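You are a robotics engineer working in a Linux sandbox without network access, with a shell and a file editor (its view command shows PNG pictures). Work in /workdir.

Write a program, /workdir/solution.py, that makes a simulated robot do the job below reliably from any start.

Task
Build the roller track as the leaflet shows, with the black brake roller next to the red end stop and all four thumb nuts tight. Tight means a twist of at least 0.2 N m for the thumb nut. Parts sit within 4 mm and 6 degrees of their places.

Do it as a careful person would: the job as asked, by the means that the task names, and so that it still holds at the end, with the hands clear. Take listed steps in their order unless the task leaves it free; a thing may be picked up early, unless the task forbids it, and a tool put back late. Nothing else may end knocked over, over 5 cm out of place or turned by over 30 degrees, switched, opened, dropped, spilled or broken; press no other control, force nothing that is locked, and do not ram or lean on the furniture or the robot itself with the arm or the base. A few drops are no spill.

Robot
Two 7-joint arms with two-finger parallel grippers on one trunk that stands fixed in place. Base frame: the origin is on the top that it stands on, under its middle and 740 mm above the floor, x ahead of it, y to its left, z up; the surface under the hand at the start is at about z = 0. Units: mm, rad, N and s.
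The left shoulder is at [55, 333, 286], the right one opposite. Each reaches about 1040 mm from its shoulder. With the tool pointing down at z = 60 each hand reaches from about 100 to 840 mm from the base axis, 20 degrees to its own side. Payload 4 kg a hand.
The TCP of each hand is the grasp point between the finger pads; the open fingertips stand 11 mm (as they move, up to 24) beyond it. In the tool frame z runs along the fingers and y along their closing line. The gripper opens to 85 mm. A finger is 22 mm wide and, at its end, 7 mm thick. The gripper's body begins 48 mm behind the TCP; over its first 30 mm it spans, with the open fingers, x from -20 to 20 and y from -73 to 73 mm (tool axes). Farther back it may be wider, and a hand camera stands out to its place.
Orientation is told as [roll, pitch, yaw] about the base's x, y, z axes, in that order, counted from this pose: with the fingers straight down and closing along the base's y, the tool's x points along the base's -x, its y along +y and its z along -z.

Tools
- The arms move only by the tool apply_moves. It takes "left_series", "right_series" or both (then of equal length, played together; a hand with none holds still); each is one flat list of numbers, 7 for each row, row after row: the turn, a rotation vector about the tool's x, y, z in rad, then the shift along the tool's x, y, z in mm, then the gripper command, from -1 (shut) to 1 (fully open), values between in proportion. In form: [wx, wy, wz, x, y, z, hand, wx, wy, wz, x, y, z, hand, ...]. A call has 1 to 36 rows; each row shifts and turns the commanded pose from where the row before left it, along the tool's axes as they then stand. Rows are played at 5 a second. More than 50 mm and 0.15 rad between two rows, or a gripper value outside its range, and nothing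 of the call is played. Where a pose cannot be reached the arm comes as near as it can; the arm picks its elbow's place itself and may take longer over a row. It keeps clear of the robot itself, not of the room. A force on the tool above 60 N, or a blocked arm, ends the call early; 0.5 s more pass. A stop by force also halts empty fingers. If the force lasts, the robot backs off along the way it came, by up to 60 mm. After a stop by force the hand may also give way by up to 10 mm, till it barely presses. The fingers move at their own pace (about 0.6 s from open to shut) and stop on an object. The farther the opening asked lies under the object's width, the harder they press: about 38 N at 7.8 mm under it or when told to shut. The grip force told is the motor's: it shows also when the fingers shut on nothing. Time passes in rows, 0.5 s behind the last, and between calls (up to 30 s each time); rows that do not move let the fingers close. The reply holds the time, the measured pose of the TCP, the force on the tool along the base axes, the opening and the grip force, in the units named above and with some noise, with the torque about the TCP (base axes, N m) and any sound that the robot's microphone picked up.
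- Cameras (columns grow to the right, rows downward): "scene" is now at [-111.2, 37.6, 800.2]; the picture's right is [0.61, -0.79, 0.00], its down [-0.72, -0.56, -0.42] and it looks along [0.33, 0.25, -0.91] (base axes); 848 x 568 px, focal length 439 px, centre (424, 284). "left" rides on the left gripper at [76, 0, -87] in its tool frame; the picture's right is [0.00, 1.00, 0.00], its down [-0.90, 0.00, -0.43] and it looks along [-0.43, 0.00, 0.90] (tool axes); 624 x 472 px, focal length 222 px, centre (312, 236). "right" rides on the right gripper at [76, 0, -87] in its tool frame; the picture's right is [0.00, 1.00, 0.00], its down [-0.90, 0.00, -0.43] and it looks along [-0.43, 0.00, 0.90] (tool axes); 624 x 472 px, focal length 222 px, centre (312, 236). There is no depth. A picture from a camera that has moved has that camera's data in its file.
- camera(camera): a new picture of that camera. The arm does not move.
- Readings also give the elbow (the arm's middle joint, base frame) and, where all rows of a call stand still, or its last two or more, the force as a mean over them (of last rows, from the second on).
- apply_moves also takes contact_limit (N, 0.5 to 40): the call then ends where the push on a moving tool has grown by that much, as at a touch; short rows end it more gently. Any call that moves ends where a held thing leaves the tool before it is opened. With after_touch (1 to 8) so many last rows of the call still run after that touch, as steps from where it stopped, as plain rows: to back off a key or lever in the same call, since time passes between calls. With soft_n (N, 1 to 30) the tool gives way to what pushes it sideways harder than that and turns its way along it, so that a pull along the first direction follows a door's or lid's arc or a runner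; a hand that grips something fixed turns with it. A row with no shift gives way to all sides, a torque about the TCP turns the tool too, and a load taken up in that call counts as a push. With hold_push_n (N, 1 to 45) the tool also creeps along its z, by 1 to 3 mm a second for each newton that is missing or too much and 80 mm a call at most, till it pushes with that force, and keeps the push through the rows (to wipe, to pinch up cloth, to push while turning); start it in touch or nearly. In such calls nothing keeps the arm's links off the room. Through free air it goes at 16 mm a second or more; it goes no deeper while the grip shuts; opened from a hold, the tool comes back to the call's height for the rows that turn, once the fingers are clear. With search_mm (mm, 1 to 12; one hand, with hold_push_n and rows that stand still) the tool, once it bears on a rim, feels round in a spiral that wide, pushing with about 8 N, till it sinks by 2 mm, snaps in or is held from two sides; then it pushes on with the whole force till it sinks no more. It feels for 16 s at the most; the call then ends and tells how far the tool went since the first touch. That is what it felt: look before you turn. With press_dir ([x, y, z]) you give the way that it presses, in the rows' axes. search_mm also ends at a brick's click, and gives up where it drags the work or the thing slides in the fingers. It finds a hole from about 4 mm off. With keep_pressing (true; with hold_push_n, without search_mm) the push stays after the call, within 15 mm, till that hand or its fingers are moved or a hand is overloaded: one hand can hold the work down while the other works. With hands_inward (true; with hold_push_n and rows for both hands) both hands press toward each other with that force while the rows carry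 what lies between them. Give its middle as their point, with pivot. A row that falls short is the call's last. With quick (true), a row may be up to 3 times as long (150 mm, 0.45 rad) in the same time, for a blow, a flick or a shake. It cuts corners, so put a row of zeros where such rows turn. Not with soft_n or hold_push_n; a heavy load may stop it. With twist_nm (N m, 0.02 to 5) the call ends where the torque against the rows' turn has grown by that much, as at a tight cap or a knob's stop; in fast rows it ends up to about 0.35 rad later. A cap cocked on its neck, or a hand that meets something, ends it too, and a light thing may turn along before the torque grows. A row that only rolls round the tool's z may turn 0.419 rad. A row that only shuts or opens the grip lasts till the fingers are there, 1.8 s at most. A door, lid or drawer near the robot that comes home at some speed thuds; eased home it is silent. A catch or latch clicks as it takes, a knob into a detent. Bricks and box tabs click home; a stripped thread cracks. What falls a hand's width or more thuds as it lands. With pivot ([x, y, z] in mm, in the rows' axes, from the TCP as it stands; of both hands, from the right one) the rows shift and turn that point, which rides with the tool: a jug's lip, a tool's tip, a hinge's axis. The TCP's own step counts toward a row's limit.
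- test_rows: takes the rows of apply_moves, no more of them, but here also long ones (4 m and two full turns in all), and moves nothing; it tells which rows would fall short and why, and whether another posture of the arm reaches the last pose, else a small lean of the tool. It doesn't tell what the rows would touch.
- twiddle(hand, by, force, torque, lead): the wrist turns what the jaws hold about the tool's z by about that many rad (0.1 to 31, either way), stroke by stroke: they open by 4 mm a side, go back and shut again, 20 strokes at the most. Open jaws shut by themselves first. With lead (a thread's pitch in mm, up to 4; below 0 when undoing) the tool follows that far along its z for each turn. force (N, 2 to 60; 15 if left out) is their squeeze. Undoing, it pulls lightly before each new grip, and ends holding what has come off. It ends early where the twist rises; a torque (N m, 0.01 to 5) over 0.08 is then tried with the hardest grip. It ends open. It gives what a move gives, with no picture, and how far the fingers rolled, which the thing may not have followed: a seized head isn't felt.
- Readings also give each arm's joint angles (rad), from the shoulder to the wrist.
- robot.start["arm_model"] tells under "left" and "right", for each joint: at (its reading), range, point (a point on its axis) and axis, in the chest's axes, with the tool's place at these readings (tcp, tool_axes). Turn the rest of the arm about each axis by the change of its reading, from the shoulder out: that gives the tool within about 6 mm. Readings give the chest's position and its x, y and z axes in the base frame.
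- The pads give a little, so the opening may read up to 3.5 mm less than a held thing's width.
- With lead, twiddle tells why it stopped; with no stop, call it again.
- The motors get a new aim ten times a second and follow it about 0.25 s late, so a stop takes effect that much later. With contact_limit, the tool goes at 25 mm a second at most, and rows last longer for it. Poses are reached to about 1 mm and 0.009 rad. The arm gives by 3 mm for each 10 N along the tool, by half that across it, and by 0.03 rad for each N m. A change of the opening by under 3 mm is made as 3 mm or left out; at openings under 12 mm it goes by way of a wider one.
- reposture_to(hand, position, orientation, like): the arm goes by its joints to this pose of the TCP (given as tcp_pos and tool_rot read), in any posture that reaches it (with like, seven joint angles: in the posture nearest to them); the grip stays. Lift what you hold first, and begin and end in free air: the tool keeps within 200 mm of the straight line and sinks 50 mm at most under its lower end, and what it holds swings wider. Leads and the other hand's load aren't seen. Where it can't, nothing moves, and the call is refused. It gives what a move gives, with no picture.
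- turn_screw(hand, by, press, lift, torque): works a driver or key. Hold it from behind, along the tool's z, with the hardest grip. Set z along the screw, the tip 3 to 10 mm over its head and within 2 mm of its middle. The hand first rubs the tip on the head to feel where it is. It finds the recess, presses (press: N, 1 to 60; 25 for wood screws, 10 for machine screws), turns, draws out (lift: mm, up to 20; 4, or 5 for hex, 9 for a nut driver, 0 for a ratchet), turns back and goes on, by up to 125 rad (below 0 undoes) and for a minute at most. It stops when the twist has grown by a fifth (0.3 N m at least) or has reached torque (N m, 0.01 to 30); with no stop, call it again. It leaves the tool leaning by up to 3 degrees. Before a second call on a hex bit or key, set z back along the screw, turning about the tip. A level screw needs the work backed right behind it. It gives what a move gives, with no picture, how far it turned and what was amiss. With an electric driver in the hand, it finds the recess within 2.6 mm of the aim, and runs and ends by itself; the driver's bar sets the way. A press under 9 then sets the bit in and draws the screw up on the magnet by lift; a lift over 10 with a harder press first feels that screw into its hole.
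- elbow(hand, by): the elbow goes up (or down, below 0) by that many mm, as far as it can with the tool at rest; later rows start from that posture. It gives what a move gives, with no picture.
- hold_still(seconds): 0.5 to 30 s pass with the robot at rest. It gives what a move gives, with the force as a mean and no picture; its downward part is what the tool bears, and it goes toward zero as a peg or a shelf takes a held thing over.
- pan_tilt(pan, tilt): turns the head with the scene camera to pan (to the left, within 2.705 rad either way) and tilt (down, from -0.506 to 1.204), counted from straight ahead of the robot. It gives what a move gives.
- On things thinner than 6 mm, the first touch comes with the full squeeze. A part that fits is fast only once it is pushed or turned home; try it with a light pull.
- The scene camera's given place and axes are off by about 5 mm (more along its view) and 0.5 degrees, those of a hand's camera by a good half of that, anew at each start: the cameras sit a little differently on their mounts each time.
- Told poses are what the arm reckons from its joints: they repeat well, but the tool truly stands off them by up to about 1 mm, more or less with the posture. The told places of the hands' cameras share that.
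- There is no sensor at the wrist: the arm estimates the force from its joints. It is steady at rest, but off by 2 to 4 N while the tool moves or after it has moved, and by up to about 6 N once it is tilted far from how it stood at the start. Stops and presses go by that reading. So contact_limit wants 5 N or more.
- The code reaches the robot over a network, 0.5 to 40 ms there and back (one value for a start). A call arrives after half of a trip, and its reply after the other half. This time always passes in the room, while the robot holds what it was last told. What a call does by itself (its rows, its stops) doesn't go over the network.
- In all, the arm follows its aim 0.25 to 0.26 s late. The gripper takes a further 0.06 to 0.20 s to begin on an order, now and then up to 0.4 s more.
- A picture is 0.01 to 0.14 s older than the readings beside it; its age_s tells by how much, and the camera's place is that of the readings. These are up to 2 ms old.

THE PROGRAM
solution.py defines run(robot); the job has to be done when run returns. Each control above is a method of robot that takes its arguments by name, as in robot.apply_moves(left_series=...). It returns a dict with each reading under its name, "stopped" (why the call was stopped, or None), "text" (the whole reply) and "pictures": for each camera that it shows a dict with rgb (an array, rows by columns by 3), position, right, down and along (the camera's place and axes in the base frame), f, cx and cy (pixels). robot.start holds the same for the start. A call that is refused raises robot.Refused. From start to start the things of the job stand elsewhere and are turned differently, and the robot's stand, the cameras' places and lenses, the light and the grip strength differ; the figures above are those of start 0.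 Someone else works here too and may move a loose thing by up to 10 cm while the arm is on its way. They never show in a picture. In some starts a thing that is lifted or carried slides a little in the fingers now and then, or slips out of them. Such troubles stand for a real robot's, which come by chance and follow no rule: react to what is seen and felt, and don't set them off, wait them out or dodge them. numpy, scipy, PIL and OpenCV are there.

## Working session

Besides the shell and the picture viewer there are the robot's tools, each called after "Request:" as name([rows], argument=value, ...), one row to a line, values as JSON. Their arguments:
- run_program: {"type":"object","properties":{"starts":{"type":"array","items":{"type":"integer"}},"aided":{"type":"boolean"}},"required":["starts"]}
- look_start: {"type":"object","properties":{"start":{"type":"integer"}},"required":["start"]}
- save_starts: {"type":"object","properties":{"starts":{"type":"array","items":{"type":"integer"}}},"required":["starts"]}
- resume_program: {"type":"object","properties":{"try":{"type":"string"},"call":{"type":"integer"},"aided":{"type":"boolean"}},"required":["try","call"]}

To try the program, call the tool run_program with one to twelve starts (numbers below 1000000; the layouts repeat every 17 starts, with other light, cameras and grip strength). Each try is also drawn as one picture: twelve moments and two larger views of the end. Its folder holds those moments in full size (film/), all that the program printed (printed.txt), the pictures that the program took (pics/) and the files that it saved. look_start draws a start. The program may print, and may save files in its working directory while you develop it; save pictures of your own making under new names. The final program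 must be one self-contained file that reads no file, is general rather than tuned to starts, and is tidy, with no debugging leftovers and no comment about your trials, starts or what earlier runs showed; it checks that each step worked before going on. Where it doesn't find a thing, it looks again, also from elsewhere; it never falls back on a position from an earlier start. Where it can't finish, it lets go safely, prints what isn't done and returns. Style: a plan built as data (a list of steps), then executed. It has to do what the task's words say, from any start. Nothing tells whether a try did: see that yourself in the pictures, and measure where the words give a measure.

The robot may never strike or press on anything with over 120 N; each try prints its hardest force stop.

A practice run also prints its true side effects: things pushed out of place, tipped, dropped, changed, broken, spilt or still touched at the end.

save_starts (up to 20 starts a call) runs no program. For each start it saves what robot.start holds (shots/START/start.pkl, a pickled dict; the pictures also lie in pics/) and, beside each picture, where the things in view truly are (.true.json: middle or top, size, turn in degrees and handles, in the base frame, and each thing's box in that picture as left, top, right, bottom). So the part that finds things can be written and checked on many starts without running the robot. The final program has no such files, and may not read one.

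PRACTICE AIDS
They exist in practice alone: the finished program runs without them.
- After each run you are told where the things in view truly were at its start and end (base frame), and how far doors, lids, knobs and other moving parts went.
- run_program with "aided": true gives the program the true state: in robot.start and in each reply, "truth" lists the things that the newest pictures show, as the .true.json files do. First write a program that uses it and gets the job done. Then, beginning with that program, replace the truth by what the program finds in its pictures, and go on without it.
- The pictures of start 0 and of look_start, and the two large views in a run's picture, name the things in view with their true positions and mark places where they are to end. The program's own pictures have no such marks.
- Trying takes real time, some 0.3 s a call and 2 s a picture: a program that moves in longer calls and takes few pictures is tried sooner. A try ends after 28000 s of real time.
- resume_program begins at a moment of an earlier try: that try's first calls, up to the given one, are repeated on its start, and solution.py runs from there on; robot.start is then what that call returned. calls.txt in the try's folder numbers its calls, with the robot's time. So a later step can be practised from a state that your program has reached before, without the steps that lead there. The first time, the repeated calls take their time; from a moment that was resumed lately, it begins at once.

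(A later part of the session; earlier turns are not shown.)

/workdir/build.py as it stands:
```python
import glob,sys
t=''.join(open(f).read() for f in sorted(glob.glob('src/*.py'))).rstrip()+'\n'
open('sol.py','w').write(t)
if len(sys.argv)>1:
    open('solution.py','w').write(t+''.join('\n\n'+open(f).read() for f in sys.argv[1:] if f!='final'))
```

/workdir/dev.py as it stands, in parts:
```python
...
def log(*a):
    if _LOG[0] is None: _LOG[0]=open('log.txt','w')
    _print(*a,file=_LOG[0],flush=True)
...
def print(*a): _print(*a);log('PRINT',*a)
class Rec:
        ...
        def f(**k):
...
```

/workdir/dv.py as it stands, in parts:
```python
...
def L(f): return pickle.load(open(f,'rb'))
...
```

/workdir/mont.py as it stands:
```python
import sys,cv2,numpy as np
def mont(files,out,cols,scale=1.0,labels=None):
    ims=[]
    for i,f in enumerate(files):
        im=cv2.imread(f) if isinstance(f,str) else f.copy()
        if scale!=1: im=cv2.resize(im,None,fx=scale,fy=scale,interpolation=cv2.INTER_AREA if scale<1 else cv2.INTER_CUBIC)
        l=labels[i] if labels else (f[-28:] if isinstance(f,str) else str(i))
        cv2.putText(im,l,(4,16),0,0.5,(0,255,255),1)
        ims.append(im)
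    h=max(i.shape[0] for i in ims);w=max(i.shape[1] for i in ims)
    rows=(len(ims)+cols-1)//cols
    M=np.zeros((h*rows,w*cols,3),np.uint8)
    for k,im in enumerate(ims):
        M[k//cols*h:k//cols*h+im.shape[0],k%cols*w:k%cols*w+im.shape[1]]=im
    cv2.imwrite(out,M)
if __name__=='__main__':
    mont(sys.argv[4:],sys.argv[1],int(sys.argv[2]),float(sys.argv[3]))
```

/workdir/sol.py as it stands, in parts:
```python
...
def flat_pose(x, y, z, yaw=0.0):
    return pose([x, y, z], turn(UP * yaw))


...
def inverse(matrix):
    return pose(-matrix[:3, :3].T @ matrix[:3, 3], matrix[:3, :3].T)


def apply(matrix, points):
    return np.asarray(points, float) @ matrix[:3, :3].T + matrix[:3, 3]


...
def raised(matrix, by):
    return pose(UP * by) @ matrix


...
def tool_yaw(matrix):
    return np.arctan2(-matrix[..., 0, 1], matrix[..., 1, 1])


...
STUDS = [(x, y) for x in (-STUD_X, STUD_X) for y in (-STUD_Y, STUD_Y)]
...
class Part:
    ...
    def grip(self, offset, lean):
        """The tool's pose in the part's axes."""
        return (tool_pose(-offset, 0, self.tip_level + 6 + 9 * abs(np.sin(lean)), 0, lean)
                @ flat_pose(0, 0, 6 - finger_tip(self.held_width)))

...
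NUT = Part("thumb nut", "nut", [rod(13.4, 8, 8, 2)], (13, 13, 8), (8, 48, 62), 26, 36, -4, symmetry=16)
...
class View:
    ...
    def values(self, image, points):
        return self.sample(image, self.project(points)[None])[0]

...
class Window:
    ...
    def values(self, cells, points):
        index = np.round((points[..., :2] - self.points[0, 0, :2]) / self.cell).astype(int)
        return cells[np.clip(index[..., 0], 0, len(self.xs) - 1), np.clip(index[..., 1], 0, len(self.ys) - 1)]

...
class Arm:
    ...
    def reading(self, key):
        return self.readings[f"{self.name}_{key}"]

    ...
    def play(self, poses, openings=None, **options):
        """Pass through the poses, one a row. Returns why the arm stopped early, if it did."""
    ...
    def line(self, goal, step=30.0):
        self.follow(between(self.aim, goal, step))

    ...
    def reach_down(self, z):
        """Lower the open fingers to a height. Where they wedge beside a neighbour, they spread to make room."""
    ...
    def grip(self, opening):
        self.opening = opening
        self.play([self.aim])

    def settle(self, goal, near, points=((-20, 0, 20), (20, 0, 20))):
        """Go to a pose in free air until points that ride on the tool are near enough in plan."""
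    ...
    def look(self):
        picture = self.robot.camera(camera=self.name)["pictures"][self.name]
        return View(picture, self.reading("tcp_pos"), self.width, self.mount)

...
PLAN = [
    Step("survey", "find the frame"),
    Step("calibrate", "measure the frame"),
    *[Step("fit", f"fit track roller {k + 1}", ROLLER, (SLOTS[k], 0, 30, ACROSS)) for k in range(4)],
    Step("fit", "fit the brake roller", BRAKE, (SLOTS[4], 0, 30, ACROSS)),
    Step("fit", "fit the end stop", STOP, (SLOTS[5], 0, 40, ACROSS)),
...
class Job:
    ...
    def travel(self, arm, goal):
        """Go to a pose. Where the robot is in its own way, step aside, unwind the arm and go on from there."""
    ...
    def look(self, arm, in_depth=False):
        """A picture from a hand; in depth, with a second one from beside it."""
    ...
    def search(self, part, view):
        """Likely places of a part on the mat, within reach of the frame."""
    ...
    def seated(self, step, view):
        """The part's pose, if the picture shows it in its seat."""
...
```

```bash
cd /workdir && f(){ sed -n "/== $2 /,/== $(($2+1)) /p" runs/032_start$1/log.txt | grep -v "pic " | sed "s/{'twist_nm': 0.28}/TW/; s/stopped in row/STOP/; s/(.* hand): //; s/  */ /g; s/apply //" | cut -c1-200; }; f 27 11 | (head -8; echo ...; tail -19); echo; f 24 10 | tail -14; f 24 11 | head -12; echo ...; f 24 11 | tail -52 | grep -v "w 3[56]"
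```

```text
== 11 tighten thumb nut 1 call 185 t=237.1 cpu=13
 [186 r 5 t=238.6] [236.5 223.5 106.4] w 36.0 0.0 F [-1.7 2.1 -2.4] Tz 0.23 q [ 1.6 0.9 0.6 -1.7] 
 seated tighten thumb nut 1 [ 1.4 -0.5 -0.2 0. -0. 0. ] err [-1.1 0.1 -0.4]
 [188 r 1 t=239.4] [235.9 222.4 94.6] w 36.0 0.1 F [-0.5 2.5 -0.7] Tz -0.05 q [ 1.6 0.9 0.6 -1.7] 
 [189 r 4 t=240.7] {'contact_limit': 12} [236. 222.5 76.8] w 36.0 0.1 F [-0.3 2.9 -0.9] Tz 0.23 q [ 1.6 0.9 0.6 -1.7] 
 [190 r 14 t=245.3] [236.8 222.6 71.4] w 36.0 0.1 F [ 0.1 0. -2. ] Tz -0.02 q [ 0.8 1.1 -1. 1.8] 
 [191 r 2 t=246.8] [235.8 220.8 76.2] w 26.9 40.7 F [ 0.5 -3.8 0.7] Tz 0.0 q [ 0.8 1.1 -1. 1.8] 
 [192 r 13 t=251.2] [236.3 221.9 75.8] w 26.9 40.4 F [ 7.6 1.9 -1. ] Tz 0.25 q [ 1.8 1.1 1.2 -1.8] 
...

 [173 l 2 t=211.2] [ 361.9 -202.7 51.7] w 36.3 0.1 F [ 0.5 -1.5 0.3] Tz 0.05 q [ 1.1 1.1 -0.3 0.9] 
 [174 l 3 t=212.3] [ 363.7 -202.4 54.1] w 36.3 0.0 F [-0.1 -3.1 -2.4] Tz 0.1 q [ 1.1 1.1 -0.3 0.9] 
 [175 l 5 t=213.9] {'contact_limit': 12} [ 363.9 -202.8 29.4] w 36.3 0.0 F [-1. -1.3 0.1] Tz 0.19 q [ 1.1 1.2 -0.3 0.8] 
 [176 l 1 t=214.8] [ 363.9 -202.9 30.3] w 26.0 24.7 F [-0.4 -2.2 -1.4] Tz 0.14 q [ 1.1 1.2 -0.3 0.8] 
 measure_load [ 2. -0.1 23.4 0. 400.4 0. ] change [0.2 0. 0.4] err [ 0.1 0.2 -0. ]
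 [178 l 24 t=220.1] [223.3 328.5 113.5] w 26.0 25.0 F [ 0.7 -0.2 -3.3] Tz 0.01 q [0.2 0.3 0. 0.2] 
 measure_load [ 1.9 -0.1 23.3 -0. 410.1 0. ] change [0.1 0.1 9.7] err [-0.4 0.4 0.3]
 seat_in [ 0.5 0.3 -0. -0. 0. 0. ]
 [180 l 1 t=220.9] [244.1 319.5 96.2] w 26.0 24.6 F [ 0.5 0.3 -1.1] Tz 0.1 q [0.2 0.4 0. 0.1] 
 [181 l 3 t=222.0] {'contact_limit': 12} [244.2 319.4 83.9] w 25.3 25.0 F [-0.9 0.3 3.5] Tz 0.23 q [0.2 0.5 0. 0.1] 
 [182 l 1 t=223.3] [244.1 319.5 83.9] w 36.3 0.1 F [-0.5 0.2 -0.7] Tz 0.26 q [0.2 0.5 0. 0.1] 
 [183 l 2 t=224.2] [244.1 319.6 117.6] w 36.3 0.2 F [ 0.3 0.1 -1.9] Tz -0.13 q [0.2 0.4 0. 0.1] 
 seated fit thumb nut 1 [ 0.4 -0.1 -0.1 0. -0.1 -0. ] err [ 0.1 0.4 -0.1]
== 11 tighten thumb nut 1 call 184 t=224.2 cpu=13
== 11 tighten thumb nut 1 call 184 t=224.2 cpu=13
 seated tighten thumb nut 1 [ 0.4 -0.1 -0.1 0. -0.1 -0. ] err [ 0.1 0.4 -0.1]
 [185 l 1 t=225.0] [243.4 320. 99. ] w 36.3 0.1 F [ 0.1 -0.7 -1.6] Tz 0.1 q [0.2 0.4 0. 0.1] 
 [186 l 5 t=226.5] {'contact_limit': 12} [243.9 319.9 79.8] w 36.3 0.1 F [ 0.5 -0.4 0.3] Tz 0.0 q [0.2 0.5 0. 0.1] 
 [187 l 14 t=229.8] [239.3 329.9 76. ] w 36.3 0.0 F [ 1.8 0.3 -1.7] Tz -0.09 q [-0.3 0.5 0.2 -0.1] 
 [188 l 2 t=230.9] [239.1 329. 78.5] w 25.5 25.0 F [-1.8 1.6 -1.7] Tz -0.03 q [-0.3 0.4 0.2 -0.1] 
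 [189 l 19 t=235.2] [238.6 315.1 78.4] w 25.3 24.9 F [ 3.6 0.2 -0.8] Tz -0.24 q [ 0.5 0.4 -0.1 0.2] 
 stroke 2.6 -
 [190 l 21 t=240.1] [238.5 329.2 80.3] w 36.3 0.0 F [ 0. 0.3 -2.3] Tz 0.03 q [-0.3 0.4 0.2 -0.1] 
 [191 l 2 t=241.4] [239.2 329.7 78.4] w 26.8 24.6 F [ 0.5 1.3 -2.6] Tz 0.15 q [-0.3 0.4 0.2 -0.1] 
 [192 l 19 t=245.7] [238.8 315. 78.2] w 26.8 24.7 F [ 4.1 -1.5 -4.7] Tz -0.06 q [ 0.5 0.4 -0.1 0.2] 
 stroke 2.6 -
...
 [230 l 2 t=380.3] [241.2 328.4 79.2] w 25.5 25.5 F [-1. 2.5 -1.6] Tz 0.03 q [-0.3 0.5 0.1 -0.2] 
 [231 l 15 t=384.5] TW [241.4 315.6 79. ] w 25.3 24.7 F [ 1. -3.6 -3.9] Tz -0.11 q [ 0.3 0.5 -0.1 0.2] 
 stroke 2.0 feel
 [233 l 2 t=390.7] [241.7 329.3 79.3] w 26.8 25.5 F [ 0.5 3. -2.2] Tz 0.14 q [-0.3 0.5 0.1 -0.2] 
 [234 l 15 t=394.2] TW [241.2 315.2 79. ] w 25.5 24.9 F [-1.1 -3.1 -1.6] Tz 0.3 q [ 0.4 0.5 -0.1 0.1] 
 stroke 2.0 feel
 [236 l 2 t=399.4] [241.3 328.4 78.7] w 26.8 25.0 F [-0.9 2.4 -2.3] Tz 0.15 q [-0.3 0.5 0.1 -0.2] 
 [237 l 15 t=403.7] TW [241.1 315.1 79.1] w 25.3 24.8 F [ 1.7 2.4 -1.7] Tz 0.28 q [ 0.4 0.5 -0.1 0.1] 
 stroke 2.0 feel
 [239 l 2 t=408.9] [241. 328.3 78.8] w 26.8 24.8 F [ 1.7 0. -2.4] Tz 0.1 q [-0.3 0.4 0.1 -0.2] 
 [240 l 15 t=413.2] TW [240.5 316.3 79.3] w 24.9 24.7 F [0.1 0.6 0.8] Tz 0.26 q [ 0.4 0.5 -0.1 0.1] 
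 stroke 2.0 feel
 [242 l 2 t=418.6] [241.2 328.2 79.2] w 26.8 24.6 F [-1.4 2.7 -1.4] Tz 0.31 q [-0.3 0.5 0.1 -0.2] 
 [243 l 15 t=422.1] TW [241.1 315.5 79. ] w 24.9 25.1 F [ 0.2 -1. -1.7] Tz 0.07 q [ 0.4 0.5 -0.1 0.1] 
 stroke 2.0 feel
 [245 l 2 t=427.8] [241.3 328.6 78.9] w 26.8 25.1 F [ 1.4 1.8 -2.6] Tz -0.01 q [-0.3 0.5 0.1 -0.2] 
 [246 l 15 t=431.7] TW [241.1 315.3 78.6] w 24.9 24.3 F [ 1.3 0.7 -1.4] Tz -0.08 q [ 0.4 0.5 -0.1 0.1] 
 stroke 2.0 feel
 [248 l 2 t=437.1] [240.8 328.1 79.3] w 26.8 24.6 F [-1.1 2.9 -1.9] Tz 0.27 q [-0.3 0.5 0.1 -0.2] 
 [249 l 15 t=441.5] TW [241.1 315.4 79.1] w 24.9 24.6 F [-0.9 -0.5 -0.8] Tz -0.12 q [ 0.4 0.5 -0.1 0.1] 
 stroke 2.0 feel
 [251 l 2 t=447.9] [240.6 327.9 79. ] w 26.8 24.5 F [-1.1 1.5 2.5] Tz -0.05 q [-0.3 0.5 0.1 -0.2] 
 [252 l 15 t=450.2] TW [243.1 325.7 78.5] w 25.3 24.9 F [ 0. 0.8 -1.9] Tz 0.27 q [-0.1 0.5 0.1 -0.1] STOP 6 the torque grew by the amount asked; the commanded pose is now the measured one
 stroke 0.5 STOP
 [254 l 2 t=452.6] [244.3 326.2 78.6] w 25.3 24.5 F [ 0.3 1.3 -0.6] Tz 0.01 q [-0.1 0.5 0.1 -0.1] 
 [255 l 13 t=456.1] TW [238.9 315.2 78.8] w 26.8 25.0 F [-2.3 -2. -1.2] Tz 0.09 q [ 0.5 0.4 -0.2 0.2] 
 stroke 1.8 feel
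 [257 l 2 t=462.2] [241.5 328.8 79. ] w 26.8 25.0 F [ 2.7 1.8 -1.6] Tz 0.01 q [-0.3 0.5 0.1 -0.2] 
 [258 l 15 t=464.1] TW [243.4 325.9 79.1] w 25.3 24.5 F [-1.2 -1.3 -2.1] Tz 0.09 q [-0.1 0.5 0.1 -0.1] STOP 6 the torque grew by the amount asked; the commanded pose is now the measured one
 stroke 0.5 STOP
 [260 l 2 t=467.0] [243.8 325.9 79.1] w 25.3 24.6 F [ 1. 0.8 -2.3] Tz -0.04 q [-0.1 0.5 0.1 -0.1] 
 [261 l 14 t=467.8] TW [244. 325.9 79. ] w 25.3 24.7 F [ 0.6 0.5 -1.5] Tz 0.33 q [-0.1 0.5 0.1 -0.1] STOP 2 the torque grew by the amount asked; the commanded pose is now the measured one
 stroke 0.0 STOP
 [263 l 2 t=470.4] [242.9 325.5 77.9] w 25.3 24.6 F [ 1.3 -0.2 -0.6] Tz 0.11 q [-0.1 0.5 0.1 -0.1] 
 [264 l 3 t=471.5] [243.3 322.8 78. ] w 26.8 24.3 F [ 0.5 0.6 -1.8] Tz 0.17 q [-0. 0.5 0. -0. ] 
 stroke 0.4 -
 seated tighten thumb nut 1 [ 0.3 -0. -6.3 0. 0.1 -0. ] err [ 0.2 0.5 -0.3]
== 12 fit thumb nut 2 call 267 t=473.3 cpu=14
```

```bash
cd /workdir && f(){ sed -n "/== $2 /,/== $(($2+1)) /p" runs/032_start$1/log.txt | grep -v "pic " | sed "s/{'twist_nm': 0.28}/TW/; s/stopped in row/STOP/; s/(.* hand): //; s/  */ /g; s/apply //; s/the torque grew.*//" | cut -c1-200; }; f 27 11 | tail -17;  cat > t9.py <<'EOF'
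from dv import *
import re
# true turn of each nut between its fitting and the end of its tightening
for run in sorted(glob.glob('runs/032_*')):
    P={int(f[-8:-4]):f for f in glob.glob(run+'/c[0-9]*.pkl')};out=[]
    calls=[L(run+f'/s{k:02d}.pkl')['call'] for k in range(10,19)];F=L(run+'/s10.pkl')['frame']
    lines=open(run+'/log.txt').read()
    for i in range(4):
        a,b=calls[2*i+1],calls[2*i+2];ys=[]
        for n in sorted(P):
            if a<=n<=b:
                x=[x for x in L(P[n])['truth'] if x['name']=='thumb nut' and np.hypot(*(apply(inverse(F),x['centre'])[:2]-STUDS[i]))<4]
                if x: ys.append((x[0]['yaw'],x[0]['centre'][2]))
        out.append('z%.0f->%.0f turn %.2f'%(ys[0][1],ys[-1][1],36+np.radians((ys[0][0]-ys[-1][0]-np.degrees(36))%360)))
    print(run[5:],' | '.join(out))
EOF
python3 t9.py
```

```text
 stroke 2.0 -
 [214 r 8 t=326.9] [235.5 221.6 76.4] w 36.4 0.1 F [0.1 3.2 0.3] Tz 0.05 q [ 0.9 1. -0.9 0.5] 
 [215 r 2 t=328.2] [236.2 222.4 75.9] w 25.2 40.4 F [ 3.4 1.4 -0.9] Tz -0.22 q [ 0.9 1. -0.9 0.5] 
 [216 r 15 t=329.3] TW [236.4 222.6 75.9] w 25.2 40.5 F [-0.6 2. -1. ] Tz -0.04 q [ 0.9 1. -0.8 0.3] STOP 3 
 stroke 0.3 STOP
 [217 r 3 t=330.8] [236.4 222.5 75.8] w 36.0 0.0 F [-0.1 2. -1.5] Tz -0.02 q [ 0.9 1. -0.8 0.3] 
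 [218 r 2 t=332.5] [236.2 222. 77.1] w 25.2 41.4 F [ 0. 3.7 -1.8] Tz -0.15 q [ 0.9 1. -0.8 0.2] 
 [219 r 15 t=334.9] TW [236.6 222.1 77.1] w 24.8 41.2 F [ 0.5 3.2 -1.7] Tz 0.09 q [ 1. 1. -0.6 -0.4] STOP 6 
 stroke 0.7 STOP
 [220 r 3 t=336.3] [235.8 222.3 76.2] w 36.0 0.1 F [ 0.2 2.2 -2.6] Tz -0.02 q [ 1. 1. -0.6 -0.4] 
 [221 r 2 t=337.6] [236.7 222. 76.4] w 24.8 40.8 F [ 3.1 3.7 -1.6] Tz -0.05 q [ 1. 1. -0.6 -0.4] 
 [222 r 2 t=338.5] [236.9 222. 76.4] w 24.8 40.5 F [ 0.9 3.3 -1.9] Tz -0.03 q [ 1. 0.9 -0.5 -0.7] 
 stroke 0.4 -
 [223 r 1 t=339.4] [235.8 221.9 76.5] w 36.0 0.1 F [-0.3 2. -2.8] Tz -0.05 q [ 1. 0.9 -0.5 -0.7] 
 [224 r 2 t=340.3] [236.1 222. 111.5] w 36.0 0.1 F [ 1.3 1.2 -1.4] Tz 0.17 q [ 1. 0.9 -0.6 -0.7] 
 seated tighten thumb nut 1 [ 1.6 0.7 -5.6 0. 0.3 -0. ] err [ 0. -0.2 0.2]
== 12 fit thumb nut 2 call 225 t=340.3 cpu=13
032_start17 z62->56 turn 38.41 | z62->56 turn 38.40 | z62->56 turn 38.38 | z62->56 turn 38.05
032_start18 z62->56 turn 38.29 | z62->56 turn 38.28 | z62->56 turn 38.34 | z62->56 turn 38.38
032_start22 z62->56 turn 38.31 | z62->56 turn 38.36 | z62->56 turn 38.29 | z62->56 turn 38.31
032_start23 z62->56 turn 38.31 | z62->56 turn 38.24 | z62->56 turn 38.24 | z62->56 turn 38.29
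032_start24 z62->56 turn 38.36 | z62->56 turn 38.33 | z62->56 turn 38.29 | z62->56 turn 38.31
032_start26 z62->56 turn 38.36 | z62->56 turn 38.57 | z62->56 turn 38.52 | z62->56 turn 38.07
032_start27 z62->56 turn 36.84 | z62->56 turn 38.50 | z62->56 turn 38.10 | z62->56 turn 38.54
032_start36 z62->56 turn 38.52 | z62->56 turn 38.48 | z62->56 turn 38.17 | z62->56 turn 38.57
```

```bash
cd /workdir && grep -ho "w 2[456]\.[0-9] [0-9.]*" runs/0{13,15,29,32}*/log.txt >/dev/null; for d in runs/0{13,15,29,32}*; do grep -h "apply" $d/log.txt | python3 -c "
import sys,re,numpy as np
o={'l':[],'r':[]}
for l in sys.stdin:
    m=re.search(r'apply (l|r).* w ([\d.]+) ([\d.]+)',l)
    if m and float(m[2])>10 and float(m[3])>8: o[m[1]].append(float(m[3]))
print('/'.join('%.0f'%np.median(v) if v else '-' for v in o.values()),end=' ')"; done; echo
cat > x8.py <<'EOF'
def experiment(job):
    arm=job.arms[1];arm.opening=36;arm.aim=arm.tool;arm.parked=False;job.arm=arm
    stud=apply(job.frame,[*STUDS[0],56.5]);grip=NUT.grip(0,0)
    def tr():
        arm.look();x=min((x for x in job.robot.truth if x['name']=='thumb nut'),key=lambda x:np.linalg.norm(x['centre']-stud));return x['yaw']
    y0=tr();stud[:2]=job.seated(PLAN[11],arm.look())[:2,3]
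    yaw=tool_yaw(arm.aim)+0.6
    at=lambda a:flat_pose(*stud,a)@grip
    job.travel(arm,raised(at(yaw),24));arm.settle(raised(at(yaw),24),1);arm.reach_down(at(yaw)[2,3]);arm.aim=arm.tool
    arm.line(at(yaw));arm.grip(0)
    for k in range(26):
        d=0.2 if k<3 else 0.06
        arm.play([at(yaw-d*j/2) for j in (1,2)]);yaw-=d
        t1=arm.reading('torque')[2]
        r=job.robot.hold_still(seconds=0.6)
        log('>> cmd %.2f true %.3f Tz %.2f %.2f w %.1f'%(yaw,36.84+np.radians((y0-tr()+5)%360-5),t1,r['right_torque'][2],arm.width))
    arm.grip(36);log('>> open',job.robot.hold_still(seconds=0.6)['right_torque'][2],36.84+np.radians((y0-tr())%360))
EOF
python3 res.py 32 27 12 x8.py
```

```text
38/- 23/23 27/- 21/21 31/31 25/25 42/42 28/28 27/27 42/- 44/44 23/23 22/22 44/44 21/21 31/31 31/31 24/- 38/38 25/25 35/35 36/36 32/- 28/28 21/21 25/25 25/25 37/37 42/42 22/22 42/42 30/30 32/32 28/28 25/25 22/22 25/- 37/37 41/41 42/42 
resume at call 225
```

Request:
resume_program(try="032_start27", call=225, aided=true)

```text
start 27: the program ran to its end; ended at 403 s after 89 calls; force stops 0; side effects: none; picture: runs/033_start27/film.png
truly, at the start (base frame, mm): track roller middle [342.0, 493.0, 22.0], turned 65.0 degrees; track roller middle [324.0, 454.0, 22.0], turned 65.0 degrees; track roller middle [287.0, 376.0, 22.0], turned 65.0 degrees; track roller middle [269.0, 337.0, 22.0], turned 65.0 degrees; brake roller middle [308.0, 420.0, 22.0], turned 65.0 degrees; end stop middle [396.0, -285.0, 26.0], turned -56.0 degrees; guide rail middle [340.0, -145.0, 16.0], turned 0.0 degrees; guide rail middle [340.0, -197.0, 16.0], turned 0.0 degrees; thumb nut middle [124.0, -137.0, 8.0], turned 79.0 degrees; thumb nut middle [162.0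, -331.0, 8.0], turned 64.0 degrees; thumb nut middle [254.0, -263.0, 8.0], turned 118.0 degrees; thumb nut middle [472.0, -405.0, 8.0], turned -88.0 degrees; leaflet middle [560.0, 98.0, 133.0], turned -91.0 degrees; roller rest middle [307.0, 417.0, 6.0], turned -115.0 degrees
truly, at the end (base frame, mm): track roller middle [305.0, 196.0, 30.0], turned 90.0 degrees; track roller middle [305.0, 146.0, 30.0], turned 90.0 degrees; track roller middle [304.0, 45.0, 30.0], turned 90.0 degrees; track roller middle [304.0, 95.0, 30.0], turned 90.0 degrees; brake roller middle [304.0, -5.0, 30.0], turned 90.0 degrees; end stop middle [305.0, -45.0, 40.0], turned -90.0 degrees; guide rail middle [237.0, 71.0, 56.0], turned -90.0 degrees; guide rail middle [373.0, 70.0, 56.0], turned 90.0 degrees; thumb nut middle [124.0, -137.0, 8.0], turned 79.0 degrees; thumb nut middle [162.0, -331.0, 8.0], turned 64.0 degrees; thumb nut middle [237.0, 222.0, 56.0], turned -15.0 degrees; roller rest middle [307.0, 417.0, 6.0], turned -115.0 degrees; yellow route label middle [266.0, 756.0, 75.0], turned -90.0 degrees; label dispenser middle [301.0, 878.0, 38.0], turned -90.0 degrees; leaflet middle [560.0, 98.0, 133.0], turned -91.0 degrees
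```

```bash
cd /workdir && grep ">>\|Error\|File" runs/033_start27/log.txt | cut -c1-200
```

```text
>> cmd -1.87 true 37.049 Tz -0.06 -0.05 w 26.2
>> cmd -2.07 true 37.259 Tz -0.05 -0.05 w 26.2
>> cmd -2.27 true 37.468 Tz -0.01 -0.03 w 26.2
>> cmd -2.33 true 37.521 Tz 0.03 0.01 w 25.9
>> cmd -2.39 true 37.590 Tz 0.13 0.12 w 25.9
>> cmd -2.45 true 37.660 Tz 0.00 -0.01 w 25.9
>> cmd -2.51 true 37.730 Tz 0.17 0.14 w 25.9
>> cmd -2.57 true 37.782 Tz 0.21 0.20 w 25.9
>> cmd -2.63 true 37.852 Tz 0.18 0.16 w 25.9
>> cmd -2.69 true 37.922 Tz 0.18 0.09 w 25.9
>> cmd -2.75 true 37.974 Tz 0.26 0.23 w 25.9
>> cmd -2.81 true 38.044 Tz 0.09 0.17 w 25.9
>> cmd -2.87 true 38.114 Tz -0.05 -0.07 w 25.9
>> cmd -2.93 true 38.166 Tz 0.34 0.18 w 25.9
>> cmd -2.99 true 38.219 Tz 0.27 0.09 w 25.9
>> cmd -3.05 true 38.271 Tz 0.16 0.03 w 25.9
>> cmd -3.11 true 38.324 Tz 0.36 0.19 w 25.9
>> cmd -3.17 true 38.341 Tz 0.39 0.13 w 26.2
>> cmd -3.23 true 38.358 Tz 0.33 0.03 w 26.2
>> cmd -3.29 true 38.358 Tz 0.29 0.13 w 26.9
>> cmd -3.35 true 38.376 Tz 0.37 0.16 w 26.9
>> cmd -3.41 true 38.376 Tz 0.36 0.25 w 26.9
>> cmd -3.47 true 38.376 Tz 0.33 0.14 w 26.9
>> cmd -3.53 true 38.376 Tz 0.30 0.21 w 26.9
>> cmd -3.59 true 38.376 Tz 0.09 -0.10 w 26.2
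>> cmd -3.65 true 38.376 Tz 0.14 0.05 w 25.9
>> open 0.0 38.37588974175501
```

```bash
cd /workdir && cat > x8.py <<'EOF'
def experiment(job):
    arm=job.arms[1];arm.opening=36;arm.aim=arm.tool;arm.parked=False;job.arm=arm
    stud=apply(job.frame,[*STUDS[0],56.5]);grip=NUT.grip(0,0)
    def tr():
        arm.look();x=min((x for x in job.robot.truth if x['name']=='thumb nut'),key=lambda x:np.linalg.norm(x['centre']-stud));return x['yaw']
    y0=tr();stud[:2]=job.seated(PLAN[11],arm.look())[:2,3]
    yaw=tool_yaw(arm.aim)+0.6
    at=lambda a:flat_pose(*stud,a)@grip
    job.travel(arm,raised(at(yaw),24));arm.settle(raised(at(yaw),24),1);arm.reach_down(at(yaw)[2,3]);arm.aim=arm.tool
    arm.line(at(yaw))
    for T in (0.1,0.15,0.2,0.25,0.3,0.4,0.5,0.6):
        r=job.robot.twiddle(hand='right',by=3,force=15,torque=T,lead=1.0);arm.readings.update(r)
        log('>> T',T,'true %.3f'%(36.84+np.radians((y0-tr()+5)%360-5)),r['stopped'])
EOF
python3 res.py 32 27 12 x8.py
```

```text
resume at call 225
```

Request:
resume_program(try="032_start27", call=225, aided=true)

```text
start 27: the program ran to its end; ended at 452 s after 23 calls; force stops 0; side effects: none; picture: runs/034_start27/film.png
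truly, at the start (base frame, mm): track roller middle [342.0, 493.0, 22.0], turned 65.0 degrees; track roller middle [324.0, 454.0, 22.0], turned 65.0 degrees; track roller middle [287.0, 376.0, 22.0], turned 65.0 degrees; track roller middle [269.0, 337.0, 22.0], turned 65.0 degrees; brake roller middle [308.0, 420.0, 22.0], turned 65.0 degrees; end stop middle [396.0, -285.0, 26.0], turned -56.0 degrees; guide rail middle [340.0, -145.0, 16.0], turned 0.0 degrees; guide rail middle [340.0, -197.0, 16.0], turned 0.0 degrees; thumb nut middle [124.0, -137.0, 8.0], turned 79.0 degrees; thumb nut middle [162.0, -331.0, 8.0], turned 64.0 degrees; thumb nut middle [254.0, -263.0, 8.0], turned 118.0 degrees; thumb nut middle [472.0, -405.0, 8.0], turned -88.0 degrees; leaflet middle [560.0, 98.0, 133.0], turned -91.0 degrees; roller rest middle [307.0, 417.0, 6.0], turned -115.0 degrees
truly, at the end (base frame, mm): track roller middle [305.0, 196.0, 30.0], turned 90.0 degrees; track roller middle [305.0, 146.0, 30.0], turned 90.0 degrees; track roller middle [304.0, 45.0, 30.0], turned 90.0 degrees; track roller middle [304.0, 95.0, 30.0], turned 90.0 degrees; brake roller middle [304.0, -5.0, 30.0], turned 90.0 degrees; end stop middle [305.0, -45.0, 40.0], turned -90.0 degrees; guide rail middle [237.0, 71.0, 56.0], turned -90.0 degrees; guide rail middle [373.0, 70.0, 56.0], turned 90.0 degrees; thumb nut middle [124.0, -137.0, 8.0], turned 79.0 degrees; thumb nut middle [162.0, -331.0, 8.0], turned 64.0 degrees; thumb nut middle [237.0, 222.0, 56.0], turned -22.0 degrees; thumb nut middle [472.0, -405.0, 8.0], turned -88.0 degrees; roller rest middle [307.0, 417.0, 6.0], turned -115.0 degrees; yellow route label middle [266.0, 756.0, 75.0], turned -90.0 degrees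; purple route label middle [266.0, 817.0, 75.0], turned -90.0 degrees; label dispenser middle [301.0, 878.0, 38.0], turned -90.0 degrees
```

```bash
cd /workdir && grep ">>\|Error\|File\|twidd" runs/034_start27/log.txt | cut -c1-420
```

```text
   [8 twidd r 0 t=358.3] {'hand': 'right', 'by': 3, 'force': 15, 'torque': 0.1, 'lead': 1.0} [236.8 221.5  77.8] w 39.5 0.1 F [-0.8  4.3 -2.3] Tz 0.23 q [ 1.   0.9 -0.6 -0.4] fingers rolled: 0.733 | strokes: 2 | stopped: the twist at the wrist rose to the torque asked for
>> T 0.1 true 37.905 the twist at the wrist rose to the torque asked for
   [10 twidd r 0 t=369.7] {'hand': 'right', 'by': 3, 'force': 15, 'torque': 0.15, 'lead': 1.0} [236.8 221.6  77.5] w 39.2 0.1 F [ 2.1  1.5 -2.9] Tz 0.08 q [ 1.   0.9 -0.6 -0.4] fingers rolled: 0.017 | strokes: 2 | stopped: the twist at the wrist rose to the torque asked for
>> T 0.15 true 38.097 the twist at the wrist rose to the torque asked for
   [12 twidd r 0 t=381.1] {'hand': 'right', 'by': 3, 'force': 15, 'torque': 0.2, 'lead': 1.0} [236.8 221.6  77.6] w 38.1 0.0 F [ 0.5  1.9 -1.1] Tz -0.05 q [ 1.   0.9 -0.6 -0.4] fingers rolled: 0.035 | strokes: 2 | stopped: the twist at the wrist rose to the torque asked for
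>> T 0.2 true 38.132 the twist at the wrist rose to the torque asked for
   [14 twidd r 0 t=392.2] {'hand': 'right', 'by': 3, 'force': 15, 'torque': 0.25, 'lead': 1.0} [236.8 221.6  77.4] w 38.1 0.0 F [-0.4  2.1 -3.4] Tz -0.08 q [ 1.   0.9 -0.5 -0.5] fingers rolled: 0.017 | strokes: 2 | stopped: the twist at the wrist rose to the torque asked for
>> T 0.25 true 38.184 the twist at the wrist rose to the torque asked for
   [16 twidd r 0 t=403.6] {'hand': 'right', 'by': 3, 'force': 15, 'torque': 0.3, 'lead': 1.0} [236.7 221.4  77.4] w 38.1 0.0 F [-0.3  3.9 -3.2] Tz -0.01 q [ 1.   0.9 -0.5 -0.5] fingers rolled: 0.017 | strokes: 2 | stopped: the twist at the wrist rose to the torque asked for
>> T 0.3 true 38.254 the twist at the wrist rose to the torque asked for
   [18 twidd r 0 t=415.1] {'hand': 'right', 'by': 3, 'force': 15, 'torque': 0.4, 'lead': 1.0} [236.7 221.5  77.4] w 38.1 0.1 F [ 1.   3.3 -0.6] Tz -0.2 q [ 1.   0.9 -0.5 -0.6] fingers rolled: 0.017 | strokes: 2 | stopped: the twist at the wrist rose to the torque asked for
>> T 0.4 true 38.341 the twist at the wrist rose to the torque asked for
   [20 twidd r 0 t=426.7] {'hand': 'right', 'by': 3, 'force': 15, 'torque': 0.5, 'lead': 1.0} [236.7 221.6  77. ] w 38.1 0.1 F [ 0.3  2.8 -1.2] Tz 0.05 q [ 1.   0.9 -0.5 -0.7] fingers rolled: 0.017 | strokes: 2 | stopped: the twist at the wrist rose to the torque asked for
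>> T 0.5 true 38.446 the twist at the wrist rose to the torque asked for
   [22 twidd r 0 t=452.4] {'hand': 'right', 'by': 3, 'force': 15, 'torque': 0.6, 'lead': 1.0} [236.2 221.9  76.7] w 37.1 0.2 F [0.3 2.3 0.4] Tz 0.18 q [ 1.2  0.9 -0.2 -1.4] fingers rolled: 2.793 | strokes: 4 | stopped: the twist at the wrist rose to the torque asked for
>> T 0.6 true 38.498 the twist at the wrist rose to the torque asked for
```

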